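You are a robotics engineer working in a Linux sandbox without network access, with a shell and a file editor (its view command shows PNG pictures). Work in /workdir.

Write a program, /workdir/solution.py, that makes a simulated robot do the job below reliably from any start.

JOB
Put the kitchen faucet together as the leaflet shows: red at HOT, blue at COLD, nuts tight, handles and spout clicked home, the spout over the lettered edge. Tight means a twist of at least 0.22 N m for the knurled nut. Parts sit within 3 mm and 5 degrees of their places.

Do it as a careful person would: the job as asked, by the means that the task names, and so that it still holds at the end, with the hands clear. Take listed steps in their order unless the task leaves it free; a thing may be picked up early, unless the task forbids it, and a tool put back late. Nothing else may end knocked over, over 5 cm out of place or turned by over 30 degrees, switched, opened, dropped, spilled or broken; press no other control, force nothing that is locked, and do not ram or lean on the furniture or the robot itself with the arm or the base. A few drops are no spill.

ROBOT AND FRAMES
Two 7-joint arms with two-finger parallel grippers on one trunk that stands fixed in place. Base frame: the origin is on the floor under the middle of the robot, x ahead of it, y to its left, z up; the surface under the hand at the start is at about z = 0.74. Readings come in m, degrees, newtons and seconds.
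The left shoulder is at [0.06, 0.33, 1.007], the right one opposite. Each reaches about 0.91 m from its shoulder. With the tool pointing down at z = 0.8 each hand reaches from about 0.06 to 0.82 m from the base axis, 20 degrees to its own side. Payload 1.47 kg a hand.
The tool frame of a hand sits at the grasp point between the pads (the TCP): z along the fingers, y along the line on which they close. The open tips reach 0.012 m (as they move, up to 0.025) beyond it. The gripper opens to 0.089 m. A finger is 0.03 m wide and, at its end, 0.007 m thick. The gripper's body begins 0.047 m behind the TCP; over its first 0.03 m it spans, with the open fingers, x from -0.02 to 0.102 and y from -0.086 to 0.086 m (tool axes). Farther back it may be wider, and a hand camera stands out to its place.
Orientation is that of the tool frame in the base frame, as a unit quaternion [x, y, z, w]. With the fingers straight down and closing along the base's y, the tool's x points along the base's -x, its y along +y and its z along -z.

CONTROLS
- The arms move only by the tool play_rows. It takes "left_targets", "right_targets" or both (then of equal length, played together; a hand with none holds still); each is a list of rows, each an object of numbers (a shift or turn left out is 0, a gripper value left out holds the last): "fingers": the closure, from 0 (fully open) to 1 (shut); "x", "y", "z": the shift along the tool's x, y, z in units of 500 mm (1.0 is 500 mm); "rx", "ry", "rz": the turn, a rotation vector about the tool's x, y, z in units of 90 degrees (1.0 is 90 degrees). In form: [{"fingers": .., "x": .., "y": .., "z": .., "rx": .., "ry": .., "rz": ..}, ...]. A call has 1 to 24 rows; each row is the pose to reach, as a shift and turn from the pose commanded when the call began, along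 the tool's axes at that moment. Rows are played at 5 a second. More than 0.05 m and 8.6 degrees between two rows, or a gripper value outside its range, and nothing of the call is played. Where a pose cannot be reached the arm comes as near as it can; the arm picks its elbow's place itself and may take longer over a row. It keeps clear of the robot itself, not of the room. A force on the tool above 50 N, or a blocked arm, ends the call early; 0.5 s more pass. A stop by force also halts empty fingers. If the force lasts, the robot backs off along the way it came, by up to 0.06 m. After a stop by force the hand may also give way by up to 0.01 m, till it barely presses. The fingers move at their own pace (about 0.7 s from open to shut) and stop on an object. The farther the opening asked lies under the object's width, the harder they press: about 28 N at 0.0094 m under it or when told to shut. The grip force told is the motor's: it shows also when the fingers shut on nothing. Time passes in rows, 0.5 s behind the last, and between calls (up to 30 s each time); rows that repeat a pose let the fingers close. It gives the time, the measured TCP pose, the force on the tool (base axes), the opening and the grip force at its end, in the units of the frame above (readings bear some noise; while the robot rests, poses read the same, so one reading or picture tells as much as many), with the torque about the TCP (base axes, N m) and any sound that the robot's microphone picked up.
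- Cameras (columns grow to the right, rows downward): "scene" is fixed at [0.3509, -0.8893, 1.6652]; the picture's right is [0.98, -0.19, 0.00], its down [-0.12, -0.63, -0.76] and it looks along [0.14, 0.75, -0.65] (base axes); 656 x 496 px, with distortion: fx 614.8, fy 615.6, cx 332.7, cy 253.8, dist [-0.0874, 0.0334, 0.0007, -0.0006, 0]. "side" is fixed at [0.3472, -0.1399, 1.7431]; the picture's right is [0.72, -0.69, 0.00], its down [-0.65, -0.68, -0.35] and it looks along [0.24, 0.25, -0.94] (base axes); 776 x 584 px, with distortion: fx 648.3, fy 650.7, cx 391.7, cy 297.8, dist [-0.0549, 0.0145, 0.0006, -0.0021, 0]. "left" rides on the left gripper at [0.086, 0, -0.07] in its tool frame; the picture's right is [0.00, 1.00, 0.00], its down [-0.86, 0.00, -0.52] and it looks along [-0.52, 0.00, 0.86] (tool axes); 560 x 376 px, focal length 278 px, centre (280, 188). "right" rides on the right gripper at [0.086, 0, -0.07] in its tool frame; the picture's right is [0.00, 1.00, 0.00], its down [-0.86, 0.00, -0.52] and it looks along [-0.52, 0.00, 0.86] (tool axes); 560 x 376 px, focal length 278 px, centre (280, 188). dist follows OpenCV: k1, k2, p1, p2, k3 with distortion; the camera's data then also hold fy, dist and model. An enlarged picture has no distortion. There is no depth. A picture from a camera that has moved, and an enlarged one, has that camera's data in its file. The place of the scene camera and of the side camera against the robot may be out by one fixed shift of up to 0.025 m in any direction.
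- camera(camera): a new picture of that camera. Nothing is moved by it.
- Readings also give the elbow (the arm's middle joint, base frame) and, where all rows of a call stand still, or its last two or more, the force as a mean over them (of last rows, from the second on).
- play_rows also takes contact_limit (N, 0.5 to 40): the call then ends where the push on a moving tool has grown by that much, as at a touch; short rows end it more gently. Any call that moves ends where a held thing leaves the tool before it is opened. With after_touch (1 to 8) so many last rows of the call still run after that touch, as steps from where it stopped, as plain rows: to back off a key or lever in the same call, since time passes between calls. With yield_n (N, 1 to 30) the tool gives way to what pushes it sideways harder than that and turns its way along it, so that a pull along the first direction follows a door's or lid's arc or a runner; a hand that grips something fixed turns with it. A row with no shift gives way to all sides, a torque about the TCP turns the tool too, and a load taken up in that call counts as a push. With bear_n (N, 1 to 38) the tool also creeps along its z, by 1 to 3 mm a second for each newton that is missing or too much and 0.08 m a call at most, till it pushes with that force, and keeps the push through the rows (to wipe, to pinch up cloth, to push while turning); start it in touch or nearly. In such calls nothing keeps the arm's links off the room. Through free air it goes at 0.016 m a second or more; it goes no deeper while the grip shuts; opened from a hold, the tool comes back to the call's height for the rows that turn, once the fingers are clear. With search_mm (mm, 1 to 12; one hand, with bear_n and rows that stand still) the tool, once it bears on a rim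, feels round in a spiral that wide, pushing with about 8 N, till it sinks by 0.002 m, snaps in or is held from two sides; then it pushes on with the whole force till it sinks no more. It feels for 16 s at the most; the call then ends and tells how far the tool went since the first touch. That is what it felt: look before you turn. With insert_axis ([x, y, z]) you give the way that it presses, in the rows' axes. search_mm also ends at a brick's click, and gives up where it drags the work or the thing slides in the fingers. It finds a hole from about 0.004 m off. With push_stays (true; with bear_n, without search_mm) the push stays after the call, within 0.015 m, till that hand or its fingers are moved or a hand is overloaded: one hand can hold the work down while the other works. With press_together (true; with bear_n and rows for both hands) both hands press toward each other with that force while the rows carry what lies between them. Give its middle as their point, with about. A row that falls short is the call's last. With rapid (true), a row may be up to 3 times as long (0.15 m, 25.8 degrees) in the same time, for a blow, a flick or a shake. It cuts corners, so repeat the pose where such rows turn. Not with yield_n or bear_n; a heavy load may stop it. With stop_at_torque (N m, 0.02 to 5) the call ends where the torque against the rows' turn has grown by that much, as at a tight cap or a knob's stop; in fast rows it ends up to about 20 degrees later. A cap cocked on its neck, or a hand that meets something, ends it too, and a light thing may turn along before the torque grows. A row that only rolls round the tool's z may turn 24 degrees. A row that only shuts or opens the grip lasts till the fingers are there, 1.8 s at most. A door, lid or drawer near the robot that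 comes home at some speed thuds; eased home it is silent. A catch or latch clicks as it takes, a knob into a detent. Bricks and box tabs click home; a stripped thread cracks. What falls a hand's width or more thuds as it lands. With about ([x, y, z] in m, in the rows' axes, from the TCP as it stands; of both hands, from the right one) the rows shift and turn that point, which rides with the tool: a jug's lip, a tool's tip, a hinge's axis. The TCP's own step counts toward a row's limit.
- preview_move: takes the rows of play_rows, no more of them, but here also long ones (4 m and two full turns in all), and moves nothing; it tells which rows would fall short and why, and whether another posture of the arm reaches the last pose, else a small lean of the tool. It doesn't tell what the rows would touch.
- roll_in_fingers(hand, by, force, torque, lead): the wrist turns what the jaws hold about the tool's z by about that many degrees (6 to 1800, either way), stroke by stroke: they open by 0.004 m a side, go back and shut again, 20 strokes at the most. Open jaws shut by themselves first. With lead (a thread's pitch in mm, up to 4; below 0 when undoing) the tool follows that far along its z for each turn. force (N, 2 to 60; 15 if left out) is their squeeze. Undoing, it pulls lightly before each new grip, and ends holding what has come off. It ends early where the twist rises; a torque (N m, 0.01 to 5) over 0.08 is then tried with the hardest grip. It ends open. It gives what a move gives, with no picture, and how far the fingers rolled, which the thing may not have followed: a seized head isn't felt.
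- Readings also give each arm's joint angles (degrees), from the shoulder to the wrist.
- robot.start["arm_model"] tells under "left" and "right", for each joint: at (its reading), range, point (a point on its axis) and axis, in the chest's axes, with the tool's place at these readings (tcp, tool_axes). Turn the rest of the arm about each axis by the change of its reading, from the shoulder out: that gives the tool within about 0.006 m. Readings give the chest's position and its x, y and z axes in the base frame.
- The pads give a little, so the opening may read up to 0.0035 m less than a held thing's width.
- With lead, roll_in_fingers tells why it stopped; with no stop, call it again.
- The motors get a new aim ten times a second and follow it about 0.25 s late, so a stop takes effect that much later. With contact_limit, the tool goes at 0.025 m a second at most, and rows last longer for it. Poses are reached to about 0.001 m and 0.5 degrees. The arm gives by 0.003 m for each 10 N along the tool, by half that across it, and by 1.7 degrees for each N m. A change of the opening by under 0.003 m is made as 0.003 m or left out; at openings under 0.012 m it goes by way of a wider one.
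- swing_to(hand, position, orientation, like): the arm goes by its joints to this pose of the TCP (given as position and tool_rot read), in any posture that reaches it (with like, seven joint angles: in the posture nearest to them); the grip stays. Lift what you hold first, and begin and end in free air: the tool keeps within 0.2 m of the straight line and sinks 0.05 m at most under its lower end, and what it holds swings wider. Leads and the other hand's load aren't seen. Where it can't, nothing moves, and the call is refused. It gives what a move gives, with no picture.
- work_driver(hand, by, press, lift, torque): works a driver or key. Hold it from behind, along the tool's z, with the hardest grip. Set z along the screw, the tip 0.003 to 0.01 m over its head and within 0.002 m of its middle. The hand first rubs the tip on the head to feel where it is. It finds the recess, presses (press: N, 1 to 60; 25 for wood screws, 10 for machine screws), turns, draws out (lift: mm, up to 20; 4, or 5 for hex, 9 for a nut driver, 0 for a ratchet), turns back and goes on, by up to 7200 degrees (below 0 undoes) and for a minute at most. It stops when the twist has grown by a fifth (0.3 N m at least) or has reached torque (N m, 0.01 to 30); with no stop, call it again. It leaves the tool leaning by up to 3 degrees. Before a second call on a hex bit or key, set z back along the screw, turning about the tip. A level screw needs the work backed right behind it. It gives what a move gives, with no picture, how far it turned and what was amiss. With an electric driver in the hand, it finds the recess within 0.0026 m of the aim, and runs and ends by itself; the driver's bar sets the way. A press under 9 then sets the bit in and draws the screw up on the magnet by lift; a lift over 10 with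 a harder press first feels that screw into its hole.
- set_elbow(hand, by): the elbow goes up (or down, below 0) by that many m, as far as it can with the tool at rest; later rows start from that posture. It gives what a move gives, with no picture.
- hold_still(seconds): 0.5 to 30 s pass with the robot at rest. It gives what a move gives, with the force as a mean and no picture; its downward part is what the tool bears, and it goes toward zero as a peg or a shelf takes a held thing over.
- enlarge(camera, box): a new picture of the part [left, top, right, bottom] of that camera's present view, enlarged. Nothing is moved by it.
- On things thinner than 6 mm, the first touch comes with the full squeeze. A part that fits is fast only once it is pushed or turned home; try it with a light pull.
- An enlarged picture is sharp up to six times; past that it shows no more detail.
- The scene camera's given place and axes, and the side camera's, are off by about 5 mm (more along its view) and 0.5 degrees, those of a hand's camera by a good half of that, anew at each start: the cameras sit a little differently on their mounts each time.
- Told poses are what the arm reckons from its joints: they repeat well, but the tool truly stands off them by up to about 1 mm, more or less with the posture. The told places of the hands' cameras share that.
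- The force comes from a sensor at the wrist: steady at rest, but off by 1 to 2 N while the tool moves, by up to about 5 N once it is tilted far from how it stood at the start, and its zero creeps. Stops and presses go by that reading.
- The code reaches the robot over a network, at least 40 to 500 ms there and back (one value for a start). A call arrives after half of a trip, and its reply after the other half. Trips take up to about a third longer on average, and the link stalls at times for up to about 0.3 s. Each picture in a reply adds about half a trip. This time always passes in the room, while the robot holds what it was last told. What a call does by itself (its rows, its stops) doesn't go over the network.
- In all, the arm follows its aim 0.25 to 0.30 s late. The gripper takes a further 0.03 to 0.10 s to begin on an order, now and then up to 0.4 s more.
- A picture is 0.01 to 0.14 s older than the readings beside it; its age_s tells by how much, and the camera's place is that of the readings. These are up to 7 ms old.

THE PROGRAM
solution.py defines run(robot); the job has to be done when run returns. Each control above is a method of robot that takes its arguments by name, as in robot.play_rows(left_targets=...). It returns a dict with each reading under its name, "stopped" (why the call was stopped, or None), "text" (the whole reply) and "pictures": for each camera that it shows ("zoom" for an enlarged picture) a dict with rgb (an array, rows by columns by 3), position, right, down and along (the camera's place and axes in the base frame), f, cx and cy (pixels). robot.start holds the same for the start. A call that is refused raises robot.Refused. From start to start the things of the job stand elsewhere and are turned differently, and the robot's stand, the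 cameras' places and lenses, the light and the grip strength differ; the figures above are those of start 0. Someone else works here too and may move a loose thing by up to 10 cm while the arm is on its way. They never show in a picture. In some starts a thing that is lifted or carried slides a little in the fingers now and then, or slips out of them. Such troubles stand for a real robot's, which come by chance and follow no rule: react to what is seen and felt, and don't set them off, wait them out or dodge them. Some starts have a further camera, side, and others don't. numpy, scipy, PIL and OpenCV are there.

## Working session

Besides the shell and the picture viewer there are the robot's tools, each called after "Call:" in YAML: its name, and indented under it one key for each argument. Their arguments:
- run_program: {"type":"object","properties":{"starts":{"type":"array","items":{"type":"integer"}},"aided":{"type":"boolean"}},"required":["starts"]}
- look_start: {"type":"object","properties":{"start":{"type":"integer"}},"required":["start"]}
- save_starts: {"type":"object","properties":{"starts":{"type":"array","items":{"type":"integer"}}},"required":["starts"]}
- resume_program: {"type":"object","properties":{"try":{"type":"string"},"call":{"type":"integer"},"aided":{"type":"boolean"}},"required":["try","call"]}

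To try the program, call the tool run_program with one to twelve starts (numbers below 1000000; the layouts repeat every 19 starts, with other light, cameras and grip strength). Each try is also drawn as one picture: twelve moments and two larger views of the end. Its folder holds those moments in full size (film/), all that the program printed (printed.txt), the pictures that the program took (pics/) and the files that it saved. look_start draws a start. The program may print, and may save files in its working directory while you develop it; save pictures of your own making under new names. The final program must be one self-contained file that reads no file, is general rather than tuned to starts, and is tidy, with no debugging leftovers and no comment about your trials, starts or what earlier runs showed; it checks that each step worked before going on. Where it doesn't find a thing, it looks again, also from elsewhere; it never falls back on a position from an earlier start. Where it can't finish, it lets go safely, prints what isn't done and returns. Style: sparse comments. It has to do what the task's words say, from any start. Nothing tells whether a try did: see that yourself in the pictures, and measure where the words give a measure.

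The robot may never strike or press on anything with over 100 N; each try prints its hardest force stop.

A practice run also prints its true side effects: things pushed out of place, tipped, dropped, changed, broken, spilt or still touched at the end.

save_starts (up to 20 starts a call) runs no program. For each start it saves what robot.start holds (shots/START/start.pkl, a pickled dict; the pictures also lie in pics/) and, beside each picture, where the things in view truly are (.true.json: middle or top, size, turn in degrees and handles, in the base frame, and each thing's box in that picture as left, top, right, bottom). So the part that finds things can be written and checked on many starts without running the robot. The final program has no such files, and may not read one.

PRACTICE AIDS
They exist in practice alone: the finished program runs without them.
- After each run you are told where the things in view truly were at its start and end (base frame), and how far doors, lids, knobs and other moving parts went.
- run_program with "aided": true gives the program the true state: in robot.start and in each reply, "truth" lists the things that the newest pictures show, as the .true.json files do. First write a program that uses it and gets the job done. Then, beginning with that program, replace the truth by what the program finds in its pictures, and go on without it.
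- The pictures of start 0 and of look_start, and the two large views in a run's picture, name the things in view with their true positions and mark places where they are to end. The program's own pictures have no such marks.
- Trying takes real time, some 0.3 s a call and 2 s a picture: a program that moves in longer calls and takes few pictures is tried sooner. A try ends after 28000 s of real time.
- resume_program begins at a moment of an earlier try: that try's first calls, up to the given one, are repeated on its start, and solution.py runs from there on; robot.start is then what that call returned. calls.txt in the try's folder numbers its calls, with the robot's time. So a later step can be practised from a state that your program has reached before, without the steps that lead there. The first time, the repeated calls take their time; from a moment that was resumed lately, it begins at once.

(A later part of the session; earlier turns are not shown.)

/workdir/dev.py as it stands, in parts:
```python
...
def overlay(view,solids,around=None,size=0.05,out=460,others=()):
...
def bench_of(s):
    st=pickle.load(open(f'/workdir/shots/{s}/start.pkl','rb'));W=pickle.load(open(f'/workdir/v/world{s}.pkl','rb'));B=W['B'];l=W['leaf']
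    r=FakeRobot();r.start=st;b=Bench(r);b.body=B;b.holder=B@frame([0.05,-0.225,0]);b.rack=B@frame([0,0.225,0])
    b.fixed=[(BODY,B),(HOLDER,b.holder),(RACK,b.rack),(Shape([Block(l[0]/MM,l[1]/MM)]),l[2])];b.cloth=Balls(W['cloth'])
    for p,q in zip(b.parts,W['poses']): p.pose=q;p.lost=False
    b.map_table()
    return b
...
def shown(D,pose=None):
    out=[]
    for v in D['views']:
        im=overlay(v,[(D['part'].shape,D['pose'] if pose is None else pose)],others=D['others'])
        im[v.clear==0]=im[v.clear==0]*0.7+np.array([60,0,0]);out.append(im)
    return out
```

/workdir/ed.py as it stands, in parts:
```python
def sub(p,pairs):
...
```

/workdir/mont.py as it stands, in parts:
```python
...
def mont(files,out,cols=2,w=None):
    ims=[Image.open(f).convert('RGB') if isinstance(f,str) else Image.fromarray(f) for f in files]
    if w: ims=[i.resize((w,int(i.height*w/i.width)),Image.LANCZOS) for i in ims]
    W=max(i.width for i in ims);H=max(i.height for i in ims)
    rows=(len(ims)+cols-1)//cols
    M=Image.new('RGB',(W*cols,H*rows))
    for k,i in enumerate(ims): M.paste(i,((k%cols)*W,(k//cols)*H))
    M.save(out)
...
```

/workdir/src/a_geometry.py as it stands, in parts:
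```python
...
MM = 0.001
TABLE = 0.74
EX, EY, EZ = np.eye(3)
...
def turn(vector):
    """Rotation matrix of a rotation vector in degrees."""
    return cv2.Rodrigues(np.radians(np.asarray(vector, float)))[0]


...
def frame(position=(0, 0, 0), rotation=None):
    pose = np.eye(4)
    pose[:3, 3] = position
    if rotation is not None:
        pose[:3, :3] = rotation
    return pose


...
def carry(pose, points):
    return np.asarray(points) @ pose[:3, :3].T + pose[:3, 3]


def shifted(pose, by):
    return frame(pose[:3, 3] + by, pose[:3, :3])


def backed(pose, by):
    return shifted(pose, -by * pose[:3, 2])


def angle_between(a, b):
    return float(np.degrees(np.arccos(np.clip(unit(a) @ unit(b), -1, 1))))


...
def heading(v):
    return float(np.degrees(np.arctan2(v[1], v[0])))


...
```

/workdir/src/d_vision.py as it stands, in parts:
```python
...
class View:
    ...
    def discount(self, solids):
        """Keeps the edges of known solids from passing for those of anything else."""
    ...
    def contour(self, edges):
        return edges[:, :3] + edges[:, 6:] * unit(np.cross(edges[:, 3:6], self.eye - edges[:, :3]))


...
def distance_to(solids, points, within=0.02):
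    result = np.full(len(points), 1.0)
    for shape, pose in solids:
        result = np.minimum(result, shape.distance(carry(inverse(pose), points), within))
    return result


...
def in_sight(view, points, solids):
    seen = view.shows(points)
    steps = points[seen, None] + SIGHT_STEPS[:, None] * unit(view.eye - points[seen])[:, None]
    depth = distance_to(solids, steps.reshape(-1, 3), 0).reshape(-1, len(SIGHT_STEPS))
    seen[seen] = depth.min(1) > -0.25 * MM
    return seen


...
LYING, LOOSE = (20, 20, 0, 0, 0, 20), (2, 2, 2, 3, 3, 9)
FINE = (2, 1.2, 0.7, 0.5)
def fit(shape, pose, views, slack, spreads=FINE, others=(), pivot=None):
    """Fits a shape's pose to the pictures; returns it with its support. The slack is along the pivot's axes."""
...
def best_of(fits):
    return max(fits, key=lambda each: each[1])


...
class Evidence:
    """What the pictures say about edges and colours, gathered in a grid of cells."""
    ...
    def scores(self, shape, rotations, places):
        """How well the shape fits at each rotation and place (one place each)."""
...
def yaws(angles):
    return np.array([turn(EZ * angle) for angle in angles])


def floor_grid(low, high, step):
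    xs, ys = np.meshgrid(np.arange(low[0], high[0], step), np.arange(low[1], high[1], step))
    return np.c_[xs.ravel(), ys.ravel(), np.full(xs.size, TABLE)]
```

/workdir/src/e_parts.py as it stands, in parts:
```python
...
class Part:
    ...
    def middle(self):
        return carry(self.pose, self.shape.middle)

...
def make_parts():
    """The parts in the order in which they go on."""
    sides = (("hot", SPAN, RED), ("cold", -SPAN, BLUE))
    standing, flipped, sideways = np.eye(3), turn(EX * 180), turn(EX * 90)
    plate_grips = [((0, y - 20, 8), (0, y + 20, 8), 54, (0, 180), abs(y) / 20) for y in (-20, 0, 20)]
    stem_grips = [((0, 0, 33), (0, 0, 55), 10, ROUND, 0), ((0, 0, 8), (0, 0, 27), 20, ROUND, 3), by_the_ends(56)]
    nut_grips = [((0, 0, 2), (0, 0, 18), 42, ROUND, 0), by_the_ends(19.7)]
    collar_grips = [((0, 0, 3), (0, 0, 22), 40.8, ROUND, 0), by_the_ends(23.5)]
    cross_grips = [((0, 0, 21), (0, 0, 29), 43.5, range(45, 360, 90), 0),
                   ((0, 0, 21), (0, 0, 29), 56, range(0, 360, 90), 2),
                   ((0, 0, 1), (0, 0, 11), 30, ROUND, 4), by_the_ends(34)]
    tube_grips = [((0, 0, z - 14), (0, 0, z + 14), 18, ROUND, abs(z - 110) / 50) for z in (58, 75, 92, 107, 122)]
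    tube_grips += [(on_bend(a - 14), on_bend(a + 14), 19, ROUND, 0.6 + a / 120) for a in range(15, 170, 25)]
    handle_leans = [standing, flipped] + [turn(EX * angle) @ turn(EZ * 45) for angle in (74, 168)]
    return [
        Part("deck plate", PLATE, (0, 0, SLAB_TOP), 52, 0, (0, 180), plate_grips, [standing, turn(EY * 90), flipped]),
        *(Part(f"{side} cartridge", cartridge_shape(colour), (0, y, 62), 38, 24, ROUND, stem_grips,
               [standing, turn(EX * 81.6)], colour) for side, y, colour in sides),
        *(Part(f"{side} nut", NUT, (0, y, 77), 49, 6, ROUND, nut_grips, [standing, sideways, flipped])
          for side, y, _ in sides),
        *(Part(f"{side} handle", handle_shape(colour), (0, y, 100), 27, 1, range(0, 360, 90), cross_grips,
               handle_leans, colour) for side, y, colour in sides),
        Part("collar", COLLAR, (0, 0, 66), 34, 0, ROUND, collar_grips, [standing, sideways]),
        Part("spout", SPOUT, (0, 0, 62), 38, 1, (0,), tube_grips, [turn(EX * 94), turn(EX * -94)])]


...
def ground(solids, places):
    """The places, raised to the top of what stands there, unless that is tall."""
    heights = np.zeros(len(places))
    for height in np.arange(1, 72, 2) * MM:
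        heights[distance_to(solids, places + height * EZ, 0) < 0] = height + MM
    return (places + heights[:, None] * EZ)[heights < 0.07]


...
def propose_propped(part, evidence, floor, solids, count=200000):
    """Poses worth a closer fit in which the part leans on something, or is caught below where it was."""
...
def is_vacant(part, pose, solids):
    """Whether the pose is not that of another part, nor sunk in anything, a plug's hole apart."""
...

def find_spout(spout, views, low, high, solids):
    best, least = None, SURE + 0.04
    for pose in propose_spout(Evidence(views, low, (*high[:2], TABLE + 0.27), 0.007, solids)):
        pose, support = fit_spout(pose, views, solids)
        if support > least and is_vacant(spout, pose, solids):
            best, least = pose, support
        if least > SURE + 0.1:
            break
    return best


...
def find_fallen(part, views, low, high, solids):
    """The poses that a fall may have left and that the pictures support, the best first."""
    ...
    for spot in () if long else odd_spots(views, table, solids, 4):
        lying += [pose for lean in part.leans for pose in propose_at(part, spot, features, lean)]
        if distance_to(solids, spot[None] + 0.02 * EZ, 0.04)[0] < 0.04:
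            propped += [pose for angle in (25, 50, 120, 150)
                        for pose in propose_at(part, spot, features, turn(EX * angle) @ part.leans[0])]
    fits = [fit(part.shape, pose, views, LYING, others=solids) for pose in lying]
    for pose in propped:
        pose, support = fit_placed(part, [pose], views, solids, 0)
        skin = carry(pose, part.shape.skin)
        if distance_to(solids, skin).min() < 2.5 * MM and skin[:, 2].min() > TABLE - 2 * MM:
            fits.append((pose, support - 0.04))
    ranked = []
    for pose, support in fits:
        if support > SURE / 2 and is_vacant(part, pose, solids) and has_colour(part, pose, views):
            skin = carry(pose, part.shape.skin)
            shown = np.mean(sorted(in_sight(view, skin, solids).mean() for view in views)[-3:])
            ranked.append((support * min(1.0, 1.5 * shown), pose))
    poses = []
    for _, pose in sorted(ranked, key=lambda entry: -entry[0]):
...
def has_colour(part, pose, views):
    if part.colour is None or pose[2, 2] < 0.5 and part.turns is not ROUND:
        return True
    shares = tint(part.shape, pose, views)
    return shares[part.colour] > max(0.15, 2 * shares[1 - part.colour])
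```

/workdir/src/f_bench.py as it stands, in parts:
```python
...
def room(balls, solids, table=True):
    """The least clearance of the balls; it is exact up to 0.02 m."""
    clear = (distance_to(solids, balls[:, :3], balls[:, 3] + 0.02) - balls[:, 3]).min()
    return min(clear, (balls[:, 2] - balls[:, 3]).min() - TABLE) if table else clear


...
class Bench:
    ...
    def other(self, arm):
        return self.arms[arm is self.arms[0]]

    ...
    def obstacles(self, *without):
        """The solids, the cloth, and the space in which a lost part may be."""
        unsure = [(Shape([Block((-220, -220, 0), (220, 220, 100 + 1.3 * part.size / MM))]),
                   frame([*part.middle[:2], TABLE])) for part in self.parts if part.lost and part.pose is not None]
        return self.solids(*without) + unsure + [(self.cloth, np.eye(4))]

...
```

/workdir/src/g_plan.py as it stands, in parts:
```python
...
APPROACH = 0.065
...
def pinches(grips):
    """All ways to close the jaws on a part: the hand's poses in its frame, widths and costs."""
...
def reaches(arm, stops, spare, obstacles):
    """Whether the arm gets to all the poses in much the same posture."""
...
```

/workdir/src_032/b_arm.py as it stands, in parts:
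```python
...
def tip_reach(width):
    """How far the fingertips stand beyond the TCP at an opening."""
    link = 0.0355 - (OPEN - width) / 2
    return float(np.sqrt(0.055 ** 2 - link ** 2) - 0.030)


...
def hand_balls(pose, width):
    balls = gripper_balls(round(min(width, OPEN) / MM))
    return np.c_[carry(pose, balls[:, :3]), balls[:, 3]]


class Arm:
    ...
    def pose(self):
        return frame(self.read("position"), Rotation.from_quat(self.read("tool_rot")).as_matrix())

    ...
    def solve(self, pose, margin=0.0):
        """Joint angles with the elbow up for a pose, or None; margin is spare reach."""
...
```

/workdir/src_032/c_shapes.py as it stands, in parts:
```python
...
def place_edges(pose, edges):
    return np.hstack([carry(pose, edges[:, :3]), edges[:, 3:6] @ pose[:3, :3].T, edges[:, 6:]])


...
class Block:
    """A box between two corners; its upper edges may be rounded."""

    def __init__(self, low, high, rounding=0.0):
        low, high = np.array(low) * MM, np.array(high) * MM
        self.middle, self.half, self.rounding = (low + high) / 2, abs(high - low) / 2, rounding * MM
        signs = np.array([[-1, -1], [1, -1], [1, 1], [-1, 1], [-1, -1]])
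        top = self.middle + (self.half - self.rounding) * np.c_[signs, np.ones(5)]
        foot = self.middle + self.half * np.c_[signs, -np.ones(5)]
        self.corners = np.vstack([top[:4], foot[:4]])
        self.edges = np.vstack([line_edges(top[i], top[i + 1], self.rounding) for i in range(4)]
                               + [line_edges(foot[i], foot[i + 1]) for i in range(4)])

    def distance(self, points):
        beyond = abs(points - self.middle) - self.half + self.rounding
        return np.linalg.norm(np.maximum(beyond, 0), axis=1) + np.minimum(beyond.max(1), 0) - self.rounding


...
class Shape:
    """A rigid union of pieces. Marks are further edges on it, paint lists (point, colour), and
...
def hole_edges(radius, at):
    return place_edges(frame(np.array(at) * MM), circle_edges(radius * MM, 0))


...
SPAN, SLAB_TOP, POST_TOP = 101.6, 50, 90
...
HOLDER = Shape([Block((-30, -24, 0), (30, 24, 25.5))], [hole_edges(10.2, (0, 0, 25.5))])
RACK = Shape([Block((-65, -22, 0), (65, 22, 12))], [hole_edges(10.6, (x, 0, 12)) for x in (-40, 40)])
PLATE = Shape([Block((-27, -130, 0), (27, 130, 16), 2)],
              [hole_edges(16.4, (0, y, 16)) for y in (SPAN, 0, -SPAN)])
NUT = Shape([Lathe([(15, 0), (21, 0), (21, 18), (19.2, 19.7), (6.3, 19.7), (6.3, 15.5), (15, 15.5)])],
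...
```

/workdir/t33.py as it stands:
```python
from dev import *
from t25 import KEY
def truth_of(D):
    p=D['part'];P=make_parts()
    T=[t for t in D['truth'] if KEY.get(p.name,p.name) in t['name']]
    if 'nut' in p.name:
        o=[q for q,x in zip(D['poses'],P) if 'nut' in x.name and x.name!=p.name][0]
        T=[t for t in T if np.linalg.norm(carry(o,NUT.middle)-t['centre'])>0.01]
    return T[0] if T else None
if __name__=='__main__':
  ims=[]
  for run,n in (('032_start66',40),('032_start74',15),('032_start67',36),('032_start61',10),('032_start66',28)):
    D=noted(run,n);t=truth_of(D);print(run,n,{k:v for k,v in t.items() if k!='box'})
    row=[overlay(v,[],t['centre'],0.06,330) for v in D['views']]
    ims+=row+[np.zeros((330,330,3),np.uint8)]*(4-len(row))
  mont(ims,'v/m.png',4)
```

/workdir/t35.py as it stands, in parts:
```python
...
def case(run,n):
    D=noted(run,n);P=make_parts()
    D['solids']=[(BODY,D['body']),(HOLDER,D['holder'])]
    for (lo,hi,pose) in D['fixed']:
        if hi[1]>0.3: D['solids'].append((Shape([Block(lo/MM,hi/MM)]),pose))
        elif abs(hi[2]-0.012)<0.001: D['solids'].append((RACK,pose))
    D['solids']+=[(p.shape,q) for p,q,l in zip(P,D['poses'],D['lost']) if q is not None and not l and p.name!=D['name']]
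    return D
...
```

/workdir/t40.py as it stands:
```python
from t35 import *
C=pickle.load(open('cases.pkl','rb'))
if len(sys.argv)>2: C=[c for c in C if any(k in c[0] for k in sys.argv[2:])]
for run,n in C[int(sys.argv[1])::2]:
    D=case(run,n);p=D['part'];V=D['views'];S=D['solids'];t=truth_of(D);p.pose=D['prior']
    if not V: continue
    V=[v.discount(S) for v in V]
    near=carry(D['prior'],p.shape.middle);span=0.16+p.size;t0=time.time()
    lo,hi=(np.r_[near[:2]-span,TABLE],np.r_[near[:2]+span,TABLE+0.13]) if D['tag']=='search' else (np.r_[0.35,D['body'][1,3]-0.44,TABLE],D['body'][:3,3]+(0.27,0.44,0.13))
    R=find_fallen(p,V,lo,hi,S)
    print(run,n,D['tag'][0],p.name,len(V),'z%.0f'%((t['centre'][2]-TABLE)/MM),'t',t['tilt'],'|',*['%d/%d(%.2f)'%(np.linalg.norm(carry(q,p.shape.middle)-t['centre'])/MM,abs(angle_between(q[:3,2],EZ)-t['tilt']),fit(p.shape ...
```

```bash
cd /workdir && grep -v "register\|  push\|rolled\|travel" runs/033_start78/notes.txt | cut -c1-200 | sed -n '/DONE hot handle/,$p' | head -24; echo; grep -v "register\|  push\|rolled\|travel" runs/033_start78/notes.txt | cut -c1-200 | grep -B8 -A8 "drawn out" | head -40
```

```text
   DONE hot handle 1528.700
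   take cold handle right 0.066 [0. 0. 0.] 0.000 0.000 [ 0.7  -0.07  0.84]
  confirm#35 cold handle s=0.31 d=[-0.54  0.23  0.  ] r=[0.   0.   0.03] yaw 48.8 tilt 0.0 | true-fit [1.05 0.07 0.  ] yaw -131.0 tilt 0
   gripped 0.000 0.044 20.5 [-0.7 -0.5 -0.8]
   TROUBLE the cold handle was missed
  search#36 cold handle s=0.00 d=[0. 0. 0.] r=[0. 0. 0.] yaw 48.8 tilt 0.0 | true-fit [-35.95 -46.93   0.  ] yaw -131.0 tilt 0
  in place#37 cold handle s=0.04 d=[179.48 120.38  98.36] r=[ 0.    0.   41.62] yaw 90.4 tilt 0.0 | true-fit [-215.44 -167.31  -98.36] yaw -131.0 tilt 0
  inspect#37 cold handle s=0.30 d=[-36.49 -46.77  -0.92] r=[0.   0.   0.28] yaw 49.1 tilt 0.0 | true-fit [ 0.54 -0.16  0.92] yaw -131.0 tilt 0
   take cold handle right 0.066 [0. 0. 0.] 0.000 0.000 [ 0.7  -0.07  0.84]
  confirm#38 cold handle s=0.25 d=[ 0.26 -0.53  0.  ] r=[0.   0.   0.41] yaw 49.5 tilt 0.0 | true-fit [0.28 0.37 0.  ] yaw -131.0 tilt 0
   gripped 0.043 0.044 27.8 [-0.7 -0.4 -0.5]
DROPPED cold handle from [663.32 -99.21 887.2 ]
   TROUBLE the cold handle slipped out of the fingers
   no vantage right 0 0
  search#39 cold handle s=0.00 d=[0. 0. 0.] r=[0. 0. 0.] yaw 82.7 tilt 1.2 | true-fit [-635.32 -339.79 -870.2 ] yaw 50.0 tilt 0
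  in place#40 cold handle s=0.02 d=[ 30.09  25.13 -36.3 ] r=[-0.78 -0.87 10.34] yaw 93.1 tilt 0.0 | true-fit [-665.41 -364.92 -833.9 ] yaw 50.0 tilt 0
  inspect#40 cold handle s=0.02 d=[  29.2  -200.37 -128.52] r=[ 42.86 173.81   1.  ] yaw 69.5 tilt 180.0 | true-fit [-664.52 -139.42 -741.69] yaw 50.0 tilt 0
   short right _grip_force: 20.6
right_joint angles: [27.6, 29.9, -17.5, 84.9, -4.7, 53.6, 48.9]
right_elbow: [0.235, -0.256, 1.2361]
right joints allow a turn about the tool's z of: [150.0, -240.0]
chest position: [-0.0, 0.0001, 1.0071]
chest axes: [[1.0, 0.0, 0.0001], [0.0, 1.0, -0.0003], [-0.0001, 0.0003, 1.0]] (0.009865404653082197, 0.7974532414863401)
   short right : 0.0

  hold#4 spout s=0.41 d=[-0.9   0.43  0.09] r=[-0.43  0.39  0.09] yaw 29.8 tilt 0.2 | true-fit [-0.03 -0.52 -0.13] yaw -60.0 tilt 0
    [right play_rows t=259 p=[ 740.7 -180.4  896.8]] stopped in row 2 (right hand): touch | 
   lowered 23.029 [-0.27  0.1  -0.4 ]
   searched -2.771 [-0.06  0.24 -1.77] [ 0.85 -0.81  7.4 ]
  review#5 spout s=0.28 d=[ 0.71 -7.3  -2.49] r=[ 1.31 -2.05  7.72] yaw 37.6 tilt 2.4 | true-fit [ 0.46 -0.54  1.17] yaw -53.0 tilt 3
  confirm#6 deck plate s=0.50 d=[0.68 0.   0.  ] r=[ 0.    0.   -0.17] yaw 9.6 tilt 0.0 | true-fit [0.02 0.28 0.  ] yaw -80.0 tilt 0
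   drag [-31.18  18.     0.  ] [106.34  99.52 -21.64]
    [left play_rows t=379 p=[561.9 105.8 777.3]] stopped in row 5 (left hand): touch | 
   TROUBLE the deck plate could not be drawn out
  search#7 deck plate s=0.00 d=[0. 0. 0.] r=[0. 0. 0.] yaw 9.6 tilt 0.0 | true-fit [-29.98  11.28   0.  ] yaw -81.0 tilt 0
  in place#8 deck plate s=0.05 d=[ 96.28 -55.85  49.13] r=[ 0.    0.   -9.63] yaw -0.1 tilt 0.0 | true-fit [-126.25   67.14  -49.13] yaw -81.0 tilt 0
  inspect#8 deck plate s=0.39 d=[-30.37  10.4   -0.22] r=[ 0.    0.   -0.84] yaw 8.7 tilt 0.0 | true-fit [0.39 0.88 0.22] yaw -81.0 tilt 0
   take deck plate left 0.066 [0. 0. 0.] 0.000 0.000 [0.7  0.03 0.79]
  confirm#9 deck plate s=0.55 d=[0.73 0.67 0.  ] r=[ 0.  0. -0.] yaw 8.7 tilt 0.0 | true-fit [-0.34  0.21  0.  ] yaw -81.0 tilt 0
   gripped 0.054 0.054 27.7 [-0.8  0.8 -0.3]
  hold#10 deck plate s=0.29 d=[-0.65 -0.02 -0.14] r=[0. 0. 0.] yaw -0.0 tilt 0.1 | true-fit [ 0.02  0.26 -0.26] yaw -90.0 tilt 0
    [left play_rows t=581 p=[699.8  29.9 814.8]] stopped in row 7 (left hand): touch | 
```

```bash
cd /workdir && sleep 420; cat o1.txt o2.txt | sort | sed 's/_start/:/'
```

```text
025:28 50 o collar 12 z78 t 0 | 1/0(0.28) 1/179(0.25) 146/103(0.15) 80s
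025:28 55 s spout 4 z160 t 0 | 10s
025:28 65 s spout 4 z159 t 3 | 11s
025:28 7 s deck plate 4 z8 t 0 | 249/55(0.43) 0/0(0.36) 102/0(0.29) 38s
026:0 32 s spout 4 z95 t 3 | 11s
026:0 33 o spout 11 z95 t 3 | 16s
026:39 1 s spout 4 z19 t 82 | 1/0(0.19) 35s
026:46 7 s deck plate 4 z8 t 0 | 0/0(0.34) 101/0(0.24) 102/0(0.22) 31s
029:50 1 s spout 3 z37 t 85 | 1/0(0.23) 2s
030:40 40 s spout 1 z160 t 0 | 4s
030:41 23 s hot handle 4 z17 t 0 | 0/0(0.31) 62s
030:51 4 s deck plate 4 z8 t 0 | 229/52(0.38) 0/0(0.28) 101/0(0.20) 31s
032:61 10 s hot cartridge 4 z14 t 82 | 1/0(0.30) 12/0(0.06) 8/19(0.10) 43s
032:65 1 s spout 4 z15 t 94 | 2/0(0.25) 3s
032:65 17 s hot nut 4 z10 t 0 | 0/0(0.33) 186/90(0.05) 132/90(0.12) 29s
032:65 30 s cold handle 4 z17 t 0 | 1/0(0.22) 61s
032:65 40 s collar 4 z12 t 0 | 2/0(0.33) 145/125(0.14) 174/90(0.16) 29s
032:66 16 s hot nut 4 z10 t 0 | 0/0(0.39) 149/127(0.13) 101/90(0.07) 32s
032:66 18 s hot nut 4 z10 t 0 | 0/0(0.35) 185/90(0.18) 208/90(0.13) 33s
032:66 28 s hot handle 4 z19 t 74 | 0/0(0.18) 281/94(0.06) 70s
032:66 33 s cold handle 4 z17 t 0 | 0/0(0.28) 58s
032:66 38 s collar 4 z12 t 0 | 0/0(0.42) 172/90(0.20) 173/117(0.18) 20s
032:66 40 s collar 4 z21 t 90 | 0/0(0.42) 1/0(0.32) 140/38(0.22) 26s
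032:66 43 o collar 12 z21 t 90 | 1/0(0.32) 1/0(0.28) 318/42(0.18) 65s
032:67 1 s spout 4 z36 t 96 | 2/0(0.19) 32s
032:67 14 s cold cartridge 1 z14 t 82 | 1/0(0.33) 29/1(0.16) 21/69(0.12) 17s
032:67 22 s hot nut 4 z10 t 0 | 1/0(0.26) 202/132(0.15) 208/132(0.12) 29s
032:67 36 s cold handle 4 z17 t 180 | 1/0(0.14) 1/11(0.07) 4/11(0.05) 51s
032:67 37 o cold handle 10 z17 t 180 | 2/0(0.19) 3/11(0.13) 4/11(0.08) 116s
032:68 19 s cold nut 4 z10 t 0 | 0/0(0.33) 215/90(0.15) 53/90(0.15) 27s
032:68 7 s hot cartridge 4 z14 t 82 | 1/0(0.31) 6/0(0.07) 38s
032:71 1 s spout 4 z15 t 94 | 2/0(0.19) 31s
032:71 3 s spout 4 z15 t 94 | 3/1(0.18) 32s
032:74 15 s hot nut 3 z60 t 0 | 80/90(0.25) 1/0(0.24) 3/13(0.23) 34s
032:74 25 s cold nut 4 z10 t 0 | 1/0(0.23) 162/90(0.16) 162/90(0.12) 28s
033:76 1 s spout 4 z24 t 100 | 0/0(0.18) 36s
033:76 14 s hot cartridge 4 z15 t 77 | 4/1(0.28) 43s
033:76 20 s cold cartridge 4 z14 t 82 | 3/0(0.26) 33s
033:76 8 s deck plate 4 z8 t 0 | 2/0(0.34) 98/0(0.28) 104/0(0.25) 34s
033:77 1 s spout 4 z15 t 94 | 1/0(0.20) 30s
033:77 16 s cold cartridge 4 z14 t 82 | 0/0(0.33) 21/82(0.06) 41s
033:77 22 s hot nut 4 z10 t 0 | 1/0(0.36) 189/90(0.08) 189/90(0.07) 36s
033:77 35 s cold handle 4 z17 t 0 | 0/0(0.25) 55s
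033:77 4 s spout 4 z20 t 81 | 2/0(0.21) 3s
033:77 40 s collar 2 z12 t 0 | 144/90(0.39) 149/91(0.37) 0/0(0.39) 21s
033:78 19 s hot nut 4 z21 t 90 | 0/0(0.27) 243/48(0.26) 265/46(0.24) 41s
033:78 26 s cold nut 4 z10 t 0 | 0/0(0.31) 301/128(0.14) 296/128(0.14) 37s
033:78 36 s cold handle 4 z17 t 0 | 0/0(0.27) 316/74(0.05) 51s
033:78 7 s deck plate 4 z8 t 0 | 0/0(0.41) 101/0(0.32) 102/0(0.26) 33s
033:79 1 s spout 4 z15 t 94 | 1/0(0.19) 37s
033:79 15 s hot cartridge 2 z14 t 82 | 0/0(0.27) 18/82(0.05) 27s
033:79 19 s hot cartridge 4 z14 t 82 | 1/0(0.24) 27/0(0.07) 41s
033:79 28 s cold cartridge 2 z78 t 0 | 1/0(0.37) 29s
033:79 38 o cold nut 11 z93 t 0 | 0/1(0.21) 193/133(0.12) 117/90(0.06) 79s
033:80 21 s hot nut 4 z10 t 0 | 0/0(0.36) 145/90(0.07) 146/90(0.08) 32s
033:80 31 o hot handle 12 z19 t 74 | 0/0(0.19) 151s
033:80 9 s hot cartridge 4 z14 t 82 | 0/0(0.34) 48s
033:81 6 o deck plate 12 z58 t 0 | 84/90(0.13) 88/90(0.12) 99/90(0.11) 58s
033:81 8 s deck plate 4 z58 t 0 | 139/43(0.14) 148/123(0.14) 117/180(0.07) 36s
033:82 10 o hot cartridge 12 z21 t 96 | 84s
033:82 9 s hot cartridge 4 z21 t 96 | 48s
033:83 20 o cold nut 12 z107 t 39 | 0/0(0.30) 91s
033:83 8 s hot cartridge 4 z78 t 0 | 0/0(0.41) 0/18(0.20) 1/16(0.18) 38s
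```

```bash
cd /workdir && python - <<'E'
from ed import sub
sub('src/c_shapes.py',[('''[hole_edges(16.4, (0, y, 16)) for y in (SPAN, 0, -SPAN)])''','''[hole_edges(16.4, (0, y, z)) for y in (SPAN, 0, -SPAN) for z in (0, 16)])''')])
sub('src/e_parts.py',[("plate_grips, [standing, turn(EY * 90), flipped]),","plate_grips, [standing, turn(EY * 90)]),")])
E
cat > t49.py <<'E'
from t35 import *
out=[]
D=case('033_start82',9);t=truth_of(D);print(t)
out+=[overlay(v,[],t['centre'],0.06,380) for v in D['views']]
for run,n in (('025_start28',7),('030_start51',4)):
    D=case(run,n);p=D['part'];S=D['solids'];p.pose=D['prior'];V=[v.discount(S) for v in D['views']]
    near=carry(D['prior'],p.shape.middle);span=0.16+p.size
    R=find_fallen(p,V,np.r_[near[:2]-span,TABLE],np.r_[near[:2]+span,TABLE+0.13],S);t=truth_of(D)
    print(['%d/%d(%.2f)'%(np.linalg.norm(carry(q,p.shape.middle)-t['centre'])/MM,abs(angle_between(q[:3,2],EZ)-t['tilt']),fit(p.shape,q,V,LOOSE,FINE[2:],S)[1]) for q in R[:5]])
    q=[q for q in R if np.linalg.norm(carry(q,p.shape.middle)-t['centre'])>0.12][0]
    out+=[cv2.resize(overlay(v,[(PLATE,q)],others=S),(380,380)) for v in V]
mont(out,'v/m.png',4)
E
python t49.py
```

```text
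{'name': 'hot cartridge', 'centre': [0.69, 0.154, 0.761], 'size': [0.028, 0.028, 0.056], 'yaw': 172.0, 'tilt': 96, 'foot_top_z': [0.741, 0.78]}
['241/124(0.43)', '0/0(0.36)', '102/0(0.29)', '100/0(0.30)', '42/0(0.18)']
['0/0(0.28)', '101/0(0.20)', '101/0(0.18)', '150/0(0.17)', '16/0(0.12)']
```

View /workdir/v/m.png

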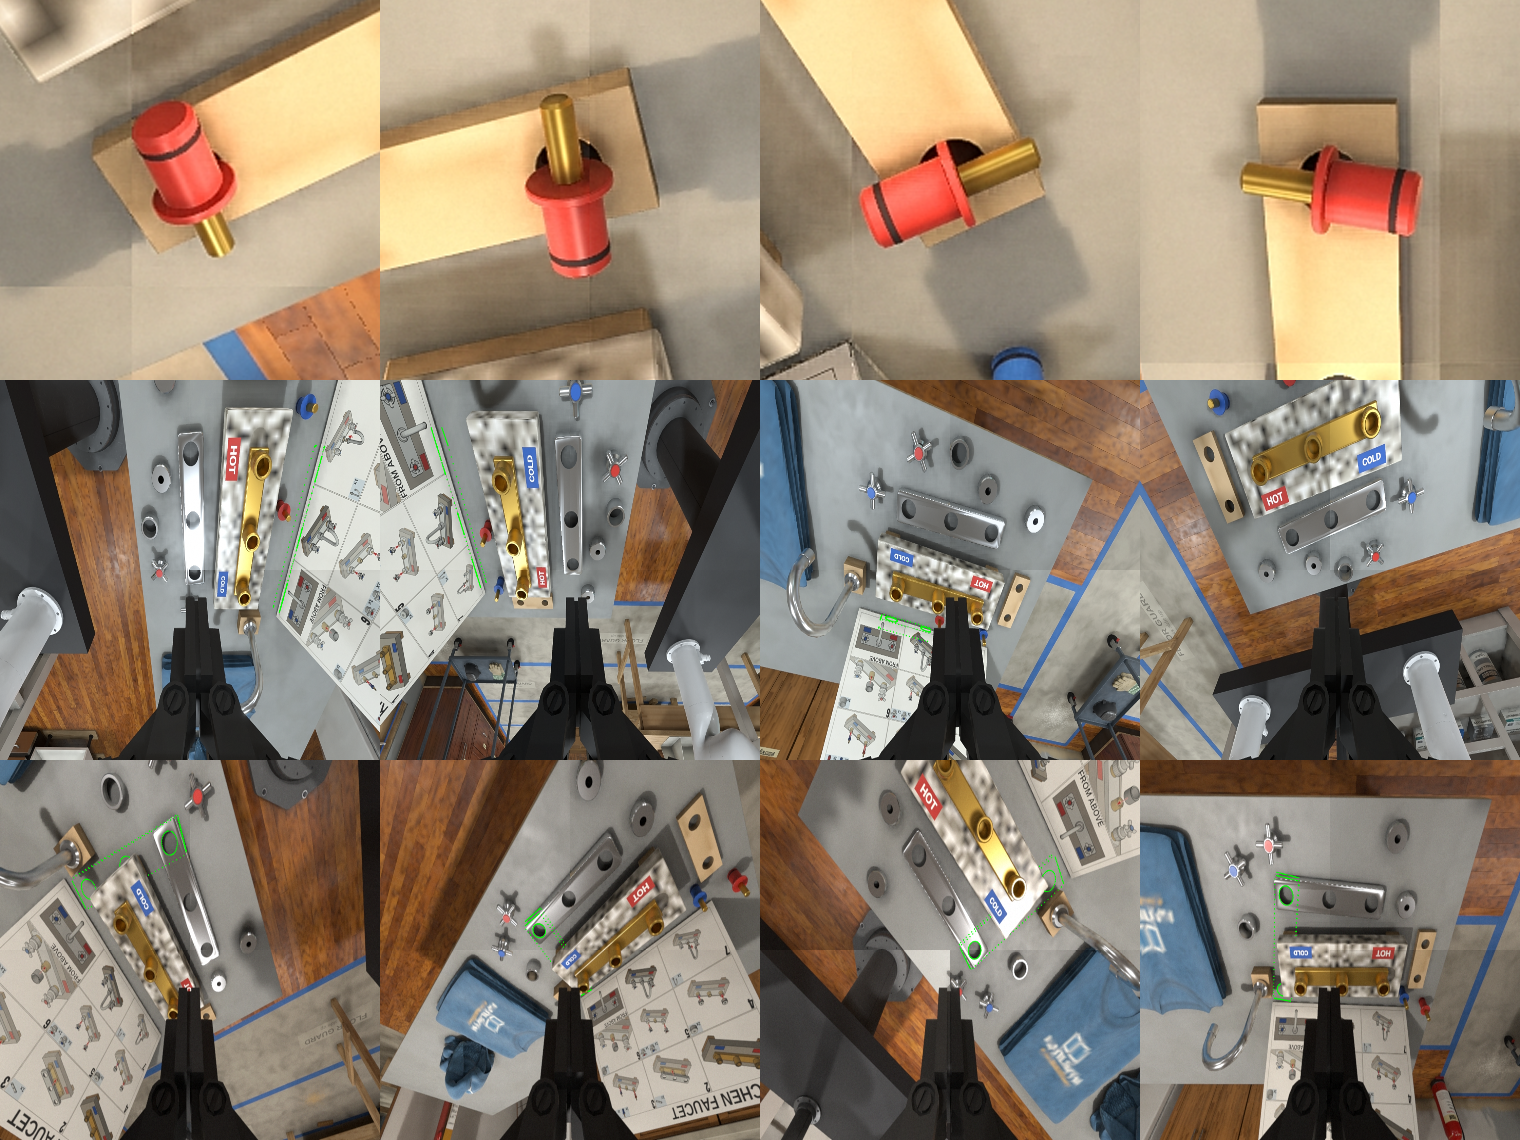

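```bash
cd /workdir && cat > t49.py <<'E'
from t35 import *
D=case('025_start28',7);p=D['part'];S=D['solids'];p.pose=D['prior'];V=[v.discount(S) for v in D['views']]
near=carry(D['prior'],p.shape.middle);span=0.16+p.size
q=find_fallen(p,V,np.r_[near[:2]-span,TABLE],np.r_[near[:2]+span,TABLE+0.13],S)[0]
skin=carry(q,p.shape.skin);print(q,len(S),[np.percentile(distance_to([s],skin,1)/MM,[0,10,50,100]).round() for s in S[:4]])
for v in V:
    e=place_edges(q,PLATE.edges);print(in_sight(v,skin,S).mean(),in_sight(v,v.contour(e),S+[(PLATE,q)]).sum(),len(e),fit(PLATE,q,[v],LOOSE,FINE[2:],S)[1])
D=case('033_start82',9);p=D['part'];S=D['solids'];p.pose=D['prior'];V=[v.discount(S) for v in D['views']];t=truth_of(D)
best=best_of(fit(p.shape,frame(t['centre']-R@p.shape.middle,R),V,LOOSE,(4,3,*FINE),S) for R in [turn(EZ*a)@turn(EX*96) for a in range(0,360,15)])
q=best[0];skin=carry(q,p.shape.skin);print(best[1],is_vacant(p,q,S),has_colour(p,q,V),np.sort(distance_to(S,skin)/MM)[:20].round(1),len(skin),(p.shape.skin[:,2]>0.026).sum())
E
python t49.py
```

```text
[[ 0.5563 -0.086  -0.8265  0.7716]
 [-0.1129 -0.9932  0.0274 -0.1345]
 [-0.8232  0.0781 -0.5623  0.7875]
 [ 0.      0.      0.      1.    ]] 12 [array([37., 43., 62., 94.]), array([ 64.,  76., 194., 323.]), array([102., 114., 225., 354.]), array([ 2., 15., 40., 76.])]
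1.0 275 542 0.6290057564145762
1.0 249 542 0.5531282129445952
0.5718232044198895 146 542 0.16801723474563007
0.0 0 542 0.0
0.263407231233862 False True [-5.9 -5.6 -5.6 -5.6 -5.4 -5.3 -5.3 -5.  -4.7 -3.8 -3.2 -2.9 -2.8 -2.3 -2.3 -2.1 -1.8 -1.5 -1.  -0.6] 182 105
```

```bash
cd /workdir && python - <<'E'
from ed import sub
sub('src/c_shapes.py',[
('''    """A box between two corners; its upper edges may be rounded."""

    def __init__(self, low, high, rounding=0.0):
        low, high = np.array(low) * MM, np.array(high) * MM''','''    """A box between two corners; its upper edges may be rounded. Bores (x, y, radius) go down through it."""

    def __init__(self, low, high, rounding=0.0, bores=()):
        low, high, self.bores = np.array(low) * MM, np.array(high) * MM, np.array(bores) * MM'''),
('''        return np.linalg.norm(np.maximum(beyond, 0), axis=1) + np.minimum(beyond.max(1), 0) - self.rounding''',
'''        result = np.linalg.norm(np.maximum(beyond, 0), axis=1) + np.minimum(beyond.max(1), 0) - self.rounding
        for x, y, radius in self.bores:
            result = np.maximum(result, radius - np.hypot(points[:, 0] - x, points[:, 1] - y))
        return result'''),
('''RACK = Shape([Block((-65, -22, 0), (65, 22, 12))], [hole_edges(10.6, (x, 0, 12)) for x in (-40, 40)])''',
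'''RACK = Shape([Block((-65, -22, 0), (65, 22, 12), bores=[(x, 0, 10.6) for x in (-40, 40)])],
             [hole_edges(10.6, (x, 0, 12)) for x in (-40, 40)])'''),
])
sub('src/e_parts.py',[
('''        skin = carry(pose, part.shape.skin)
        if distance_to(solids, skin).min() < 2.5 * MM and skin[:, 2].min() > TABLE - 2 * MM:
            fits.append''','''        if is_borne(part.shape, pose, solids):
            fits.append'''),
('''def find_spout(''','''def is_borne(shape, pose, solids):
    """Whether a thing in that pose touches the table or the solids on all sides of its middle."""
    skin, around = carry(pose, shape.skin), np.vstack([carry(at, other.skin) for other, at in solids])
    contacts = np.vstack([skin[np.minimum(distance_to(solids, skin), skin[:, 2] - TABLE) < 3 * MM],
                          around[distance_to([(shape, pose)], around) < 3 * MM]])
    spread = (contacts - carry(pose, shape.middle)) @ yaws(range(0, 360, 30))[:, :, 0].T
    return skin[:, 2].min() > TABLE - 2 * MM and spread.max(0, initial=-1).min() > -0.007


def find_spout('''),
])
E
grep -n "corners" src/*.py; (python t40.py 0 025_start28 030_start51 033_start8 032_start74 > o1.txt 2>&1 & python t40.py 1 025_start28 030_start51 033_start8 032_start74 > o2.txt 2>&1; wait); cat o1.txt o2.txt | sort | sed 's/_start/:/'
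```

```text
src/c_shapes.py:55:    """A box between two corners; its upper edges may be rounded. Bores (x, y, radius) go down through it."""
src/c_shapes.py:63:        self.corners = np.vstack([top[:4], foot[:4]])
src/c_shapes.py:134:def outline(corners):
src/c_shapes.py:135:    corners = np.array(corners, float) * MM
src/c_shapes.py:136:    return np.vstack([line_edges(a, b) for a, b in zip(corners, np.roll(corners, -1, axis=0))])
Still running in the background as job /tmp/bash_jobs.1000/556ceda8a191 (pid 19145).
```

```bash
cd /workdir && sed -i '/self.corners = np.vstack(\[top\[:4\], foot\[:4\]\])/d' src/c_shapes.py && cat > t50.py <<'E'
from t35 import *
def bench_at(run,n):
    D=case(run,n);s=int(run.split('start')[1])%19;b=bench_of(s)
    b.body=D['body'];b.holder=D['holder'];b.fixed=D['solids'][:4]
    for p,q,l,d in zip(b.parts,D['poses'],D['lost'],D['done']): p.pose,p.lost,p.done=q,l,d
    p=[p for p in b.parts if p.name==D['name']][0];p.pose,p.lost=D['pose'],False
    return D,b,p
if __name__=='__main__':
    D,b,p=bench_at(sys.argv[1],int(sys.argv[2]));print(D['tag'],p.middle,p.pose[:3,2],[distance_to([s],carry(p.pose,p.shape.skin),1).min().round(3) for s in b.fixed])
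    mont(shown(D),'v/m.png',3,500)
    poses,widths,costs=pinches(p.grips);hands=p.pose@poses;ob=b.obstacles(p)
    tips = hands[:, 2, 3] + hands[:, 2, 2] * [tip_reach(width) for width in widths] - TABLE
    tips -= 0.0155 * abs(hands[:, 2, 0]) + (widths / 2 + 0.01) * abs(hands[:, 2, 1])
    u=np.flatnonzero((hands[:,2,2]<-0.37)&(tips>2.4*MM));print(len(u))
    import collections;C=collections.Counter()
    for k in u:
        cl=[room(hand_balls(hands[k],widths[k]+0.007),[s],False)>0.0012 for s in b.fixed]
        r=b.arms[0].solve(hands[k],0.001) is not None
        r2=r and reaches(b.arms[0],(hands[k],backed(hands[k],APPROACH),shifted(hands[k],0.04*EZ)),0.001,ob)
        C[(round(widths[k]/MM),tuple(map(int,cl)),r,bool(r2))]+=1
    for k in sorted(C): print(k,C[k])
E
grep "inspect\|in place" runs/033_start76/notes.txt | tail -5 | cut -c1-160; sleep 100; cat o1.txt o2.txt | sort | sed 's/_start/:/'
```

```text
  in place#21 cold cartridge s=0.10 d=[-130.02 -305.16  -52.95] r=[-1.39  0.71  0.02] yaw -21.9 tilt 0.0 | true-fit [116.3  291.11 -75.86] yaw 146.0 tilt 82
  inspect#21 cold cartridge s=0.28 d=[ -14.11  -17.15 -128.19] r=[ 69.03 -41.07 -14.7 ] yaw -39.7 tilt 81.6 | true-fit [ 0.39  3.09 -0.62] yaw 146.0 tilt 82
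  in place#23 cold cartridge s=0.23 d=[-0.2  -0.12  0.19] r=[ 0.    0.   -0.13] yaw -39.9 tilt 81.6 | true-fit [ 0.59  3.21 -0.81] yaw 146.0 tilt 82
  in place#24 cold cartridge s=0.28 d=[-0.2   0.12  0.02] r=[-0.    0.   -0.03] yaw -39.9 tilt 81.6 | true-fit [ 0.79  3.09 -0.84] yaw 146.0 tilt 82
  in place#25 cold cartridge s=0.24 d=[ 0.33 -0.1  -0.13] r=[-0.   -0.   -0.06] yaw -40.0 tilt 81.6 | true-fit [ 0.46  3.19 -0.71] yaw 146.0 tilt 82
025:28 50 o collar 12 z78 t 0 | 1/0(0.28) 1/179(0.25) 182/90(0.10) 75s
025:28 55 s spout 4 z160 t 0 | 13s
025:28 65 s spout 4 z159 t 3 | 11s
025:28 7 s deck plate 4 z8 t 0 | 0/0(0.36) 102/0(0.29) 100/0(0.30) 34s
030:51 4 s deck plate 4 z8 t 0 | 0/1(0.28) 101/0(0.20) 101/0(0.18) 38s
032:74 15 s hot nut 3 z60 t 0 | 1/0(0.25) 80/90(0.25) 3/12(0.24) 37s
032:74 25 s cold nut 4 z10 t 0 | 1/0(0.23) 162/90(0.16) 162/90(0.12) 30s
033:80 21 s hot nut 4 z10 t 0 | 0/0(0.35) 176/43(0.23) 145/90(0.07) 38s
033:80 31 o hot handle 12 z19 t 74 | 0/0(0.19) 175s
033:80 9 s hot cartridge 4 z14 t 82 | 0/0(0.34) 55s
033:81 6 o deck plate 12 z58 t 0 | 84/90(0.09) 88/90(0.09) 98/90(0.10) 61s
033:81 8 s deck plate 4 z58 t 0 | 169/128(0.18) 37s
033:82 10 o hot cartridge 12 z21 t 96 | 93s
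033:82 9 s hot cartridge 4 z21 t 96 | 51s
033:83 20 o cold nut 12 z107 t 39 | 0/0(0.29) 95s
033:83 8 s hot cartridge 4 z78 t 0 | 0/0(0.41) 0/19(0.19) 1/18(0.18) 42s
```

```bash
cd /workdir && sed -i 's/\[hole_edges(16.4, (0, y, z)) for y in (SPAN, 0, -SPAN) for z in (0, 16)\]/[hole_edges(16.4, (0, y, 16)) for y in (SPAN, 0, -SPAN)]/' src/c_shapes.py && cat > t49.py <<'E'
from t35 import *
D=case('033_start82',9);p=D['part'];S=D['solids'];p.pose=D['prior'];V=[v.discount(S) for v in D['views']];t=truth_of(D)
best=best_of(fit(p.shape,frame(t['centre']-R@p.shape.middle,R),V,LOOSE,(4,3,*FINE),S) for R in [turn(EZ*a)@turn(EX*96) for a in range(0,360,15)])
q=best[0];skin=carry(q,p.shape.skin);print(best[1],is_vacant(p,q,S),is_borne(p.shape,q,S),has_colour(p,q,V),np.sort(distance_to(S,skin)/MM)[:20].round(1),len(skin),(p.shape.skin[:,2]>0.026).sum())
print(carry(q,p.shape.middle),[ (s is RACK,at[:3,3],heading(at[:,0])) for s,at in S[:4]])
near=carry(D['prior'],p.shape.middle);span=0.16+p.size;low,high=np.r_[near[:2]-span,TABLE],np.r_[near[:2]+span,TABLE+0.13]
ev=Evidence(V, low, (*high[:2], TABLE + 0.15), 0.003, S);floor=ground(S,floor_grid(low,high,0.003))
print(ev.scores(p.shape,q[None,:3,:3],q[None,:3,3]))
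for r in propose_propped(p,ev,floor,S): print('%.0f %.0f %.2f'%(np.linalg.norm(carry(r,p.shape.middle)-t['centre'])/MM,angle_between(r[:3,2],q[:3,2]),ev.scores(p.shape,r[None,:3,:3],r[None,:3,3])[0]),end=' | ')
E
python t49.py; python t50.py 033_start76 25
```

```text
0.26275097355101923 True True True [-1.  -0.6 -0.3  0.   0.2  0.3  0.4  0.4  0.5  0.5  0.9  0.9  1.7  2.   2.   2.1  2.1  2.2  2.3  2.5] 182 105
[0.6896 0.1547 0.7591] [(False, array([ 0.6495, -0.0702,  0.74  ]), -0.004305511595665085), (False, array([ 0.6996, -0.2957,  0.74  ]), -0.024231101181138328), (False, array([ 0.7545, -0.1741,  0.74  ]), -87.91702802352356), (True, array([0.6494, 0.1551, 0.74  ]), 0.033163266431573725)]
[0.0514]
182 103 0.11 | 203 65 0.11 | 234 100 0.11 | 185 87 0.10 | 181 75 0.10 | 226 110 0.10 | 243 97 0.10 | 134 86 0.10 | 122 85 0.10 | 185 98 0.10 | 30 60 0.09 | 17 63 0.09 | 27 158 0.08 | 21 51 0.08 | 68 168 0.08 | 68 28 0.08 | 57 18 0.08 | 77 97 0.07 | 42 9 0.07 | 57 22 0.07 | Traceback (most recent call last):
  File "/workdir/t50.py", line 9, in <module>
    D,b,p=bench_at(sys.argv[1],int(sys.argv[2]));print(D['tag'],p.middle,p.pose[:3,2],[distance_to([s],carry(p.pose,p.shape.skin),1).min().round(3) for s in b.fixed])
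          ~~~~~~~~^^^^^^^^^^^^^^^^^^^^^^^^^^^^^^
  File "/workdir/t50.py", line 3, in bench_at
    D=case(run,n);s=int(run.split('start')[1])%19;b=bench_of(s)
  File "/workdir/t35.py", line 14, in case
    D=noted(run,n);P=make_parts()
  File "/workdir/dev.py", line 87, in noted
    D=pickle.load(open(glob.glob(f'/workdir/runs/{run}/n{n:03d}.pkl')[0],'rb'));V=[]
                       ~~~~~~~~~~~~~~~~~~~~~~~~~~~~~~~~~~~~~~~~~~~~~~^^^
IndexError: list index out of range
```

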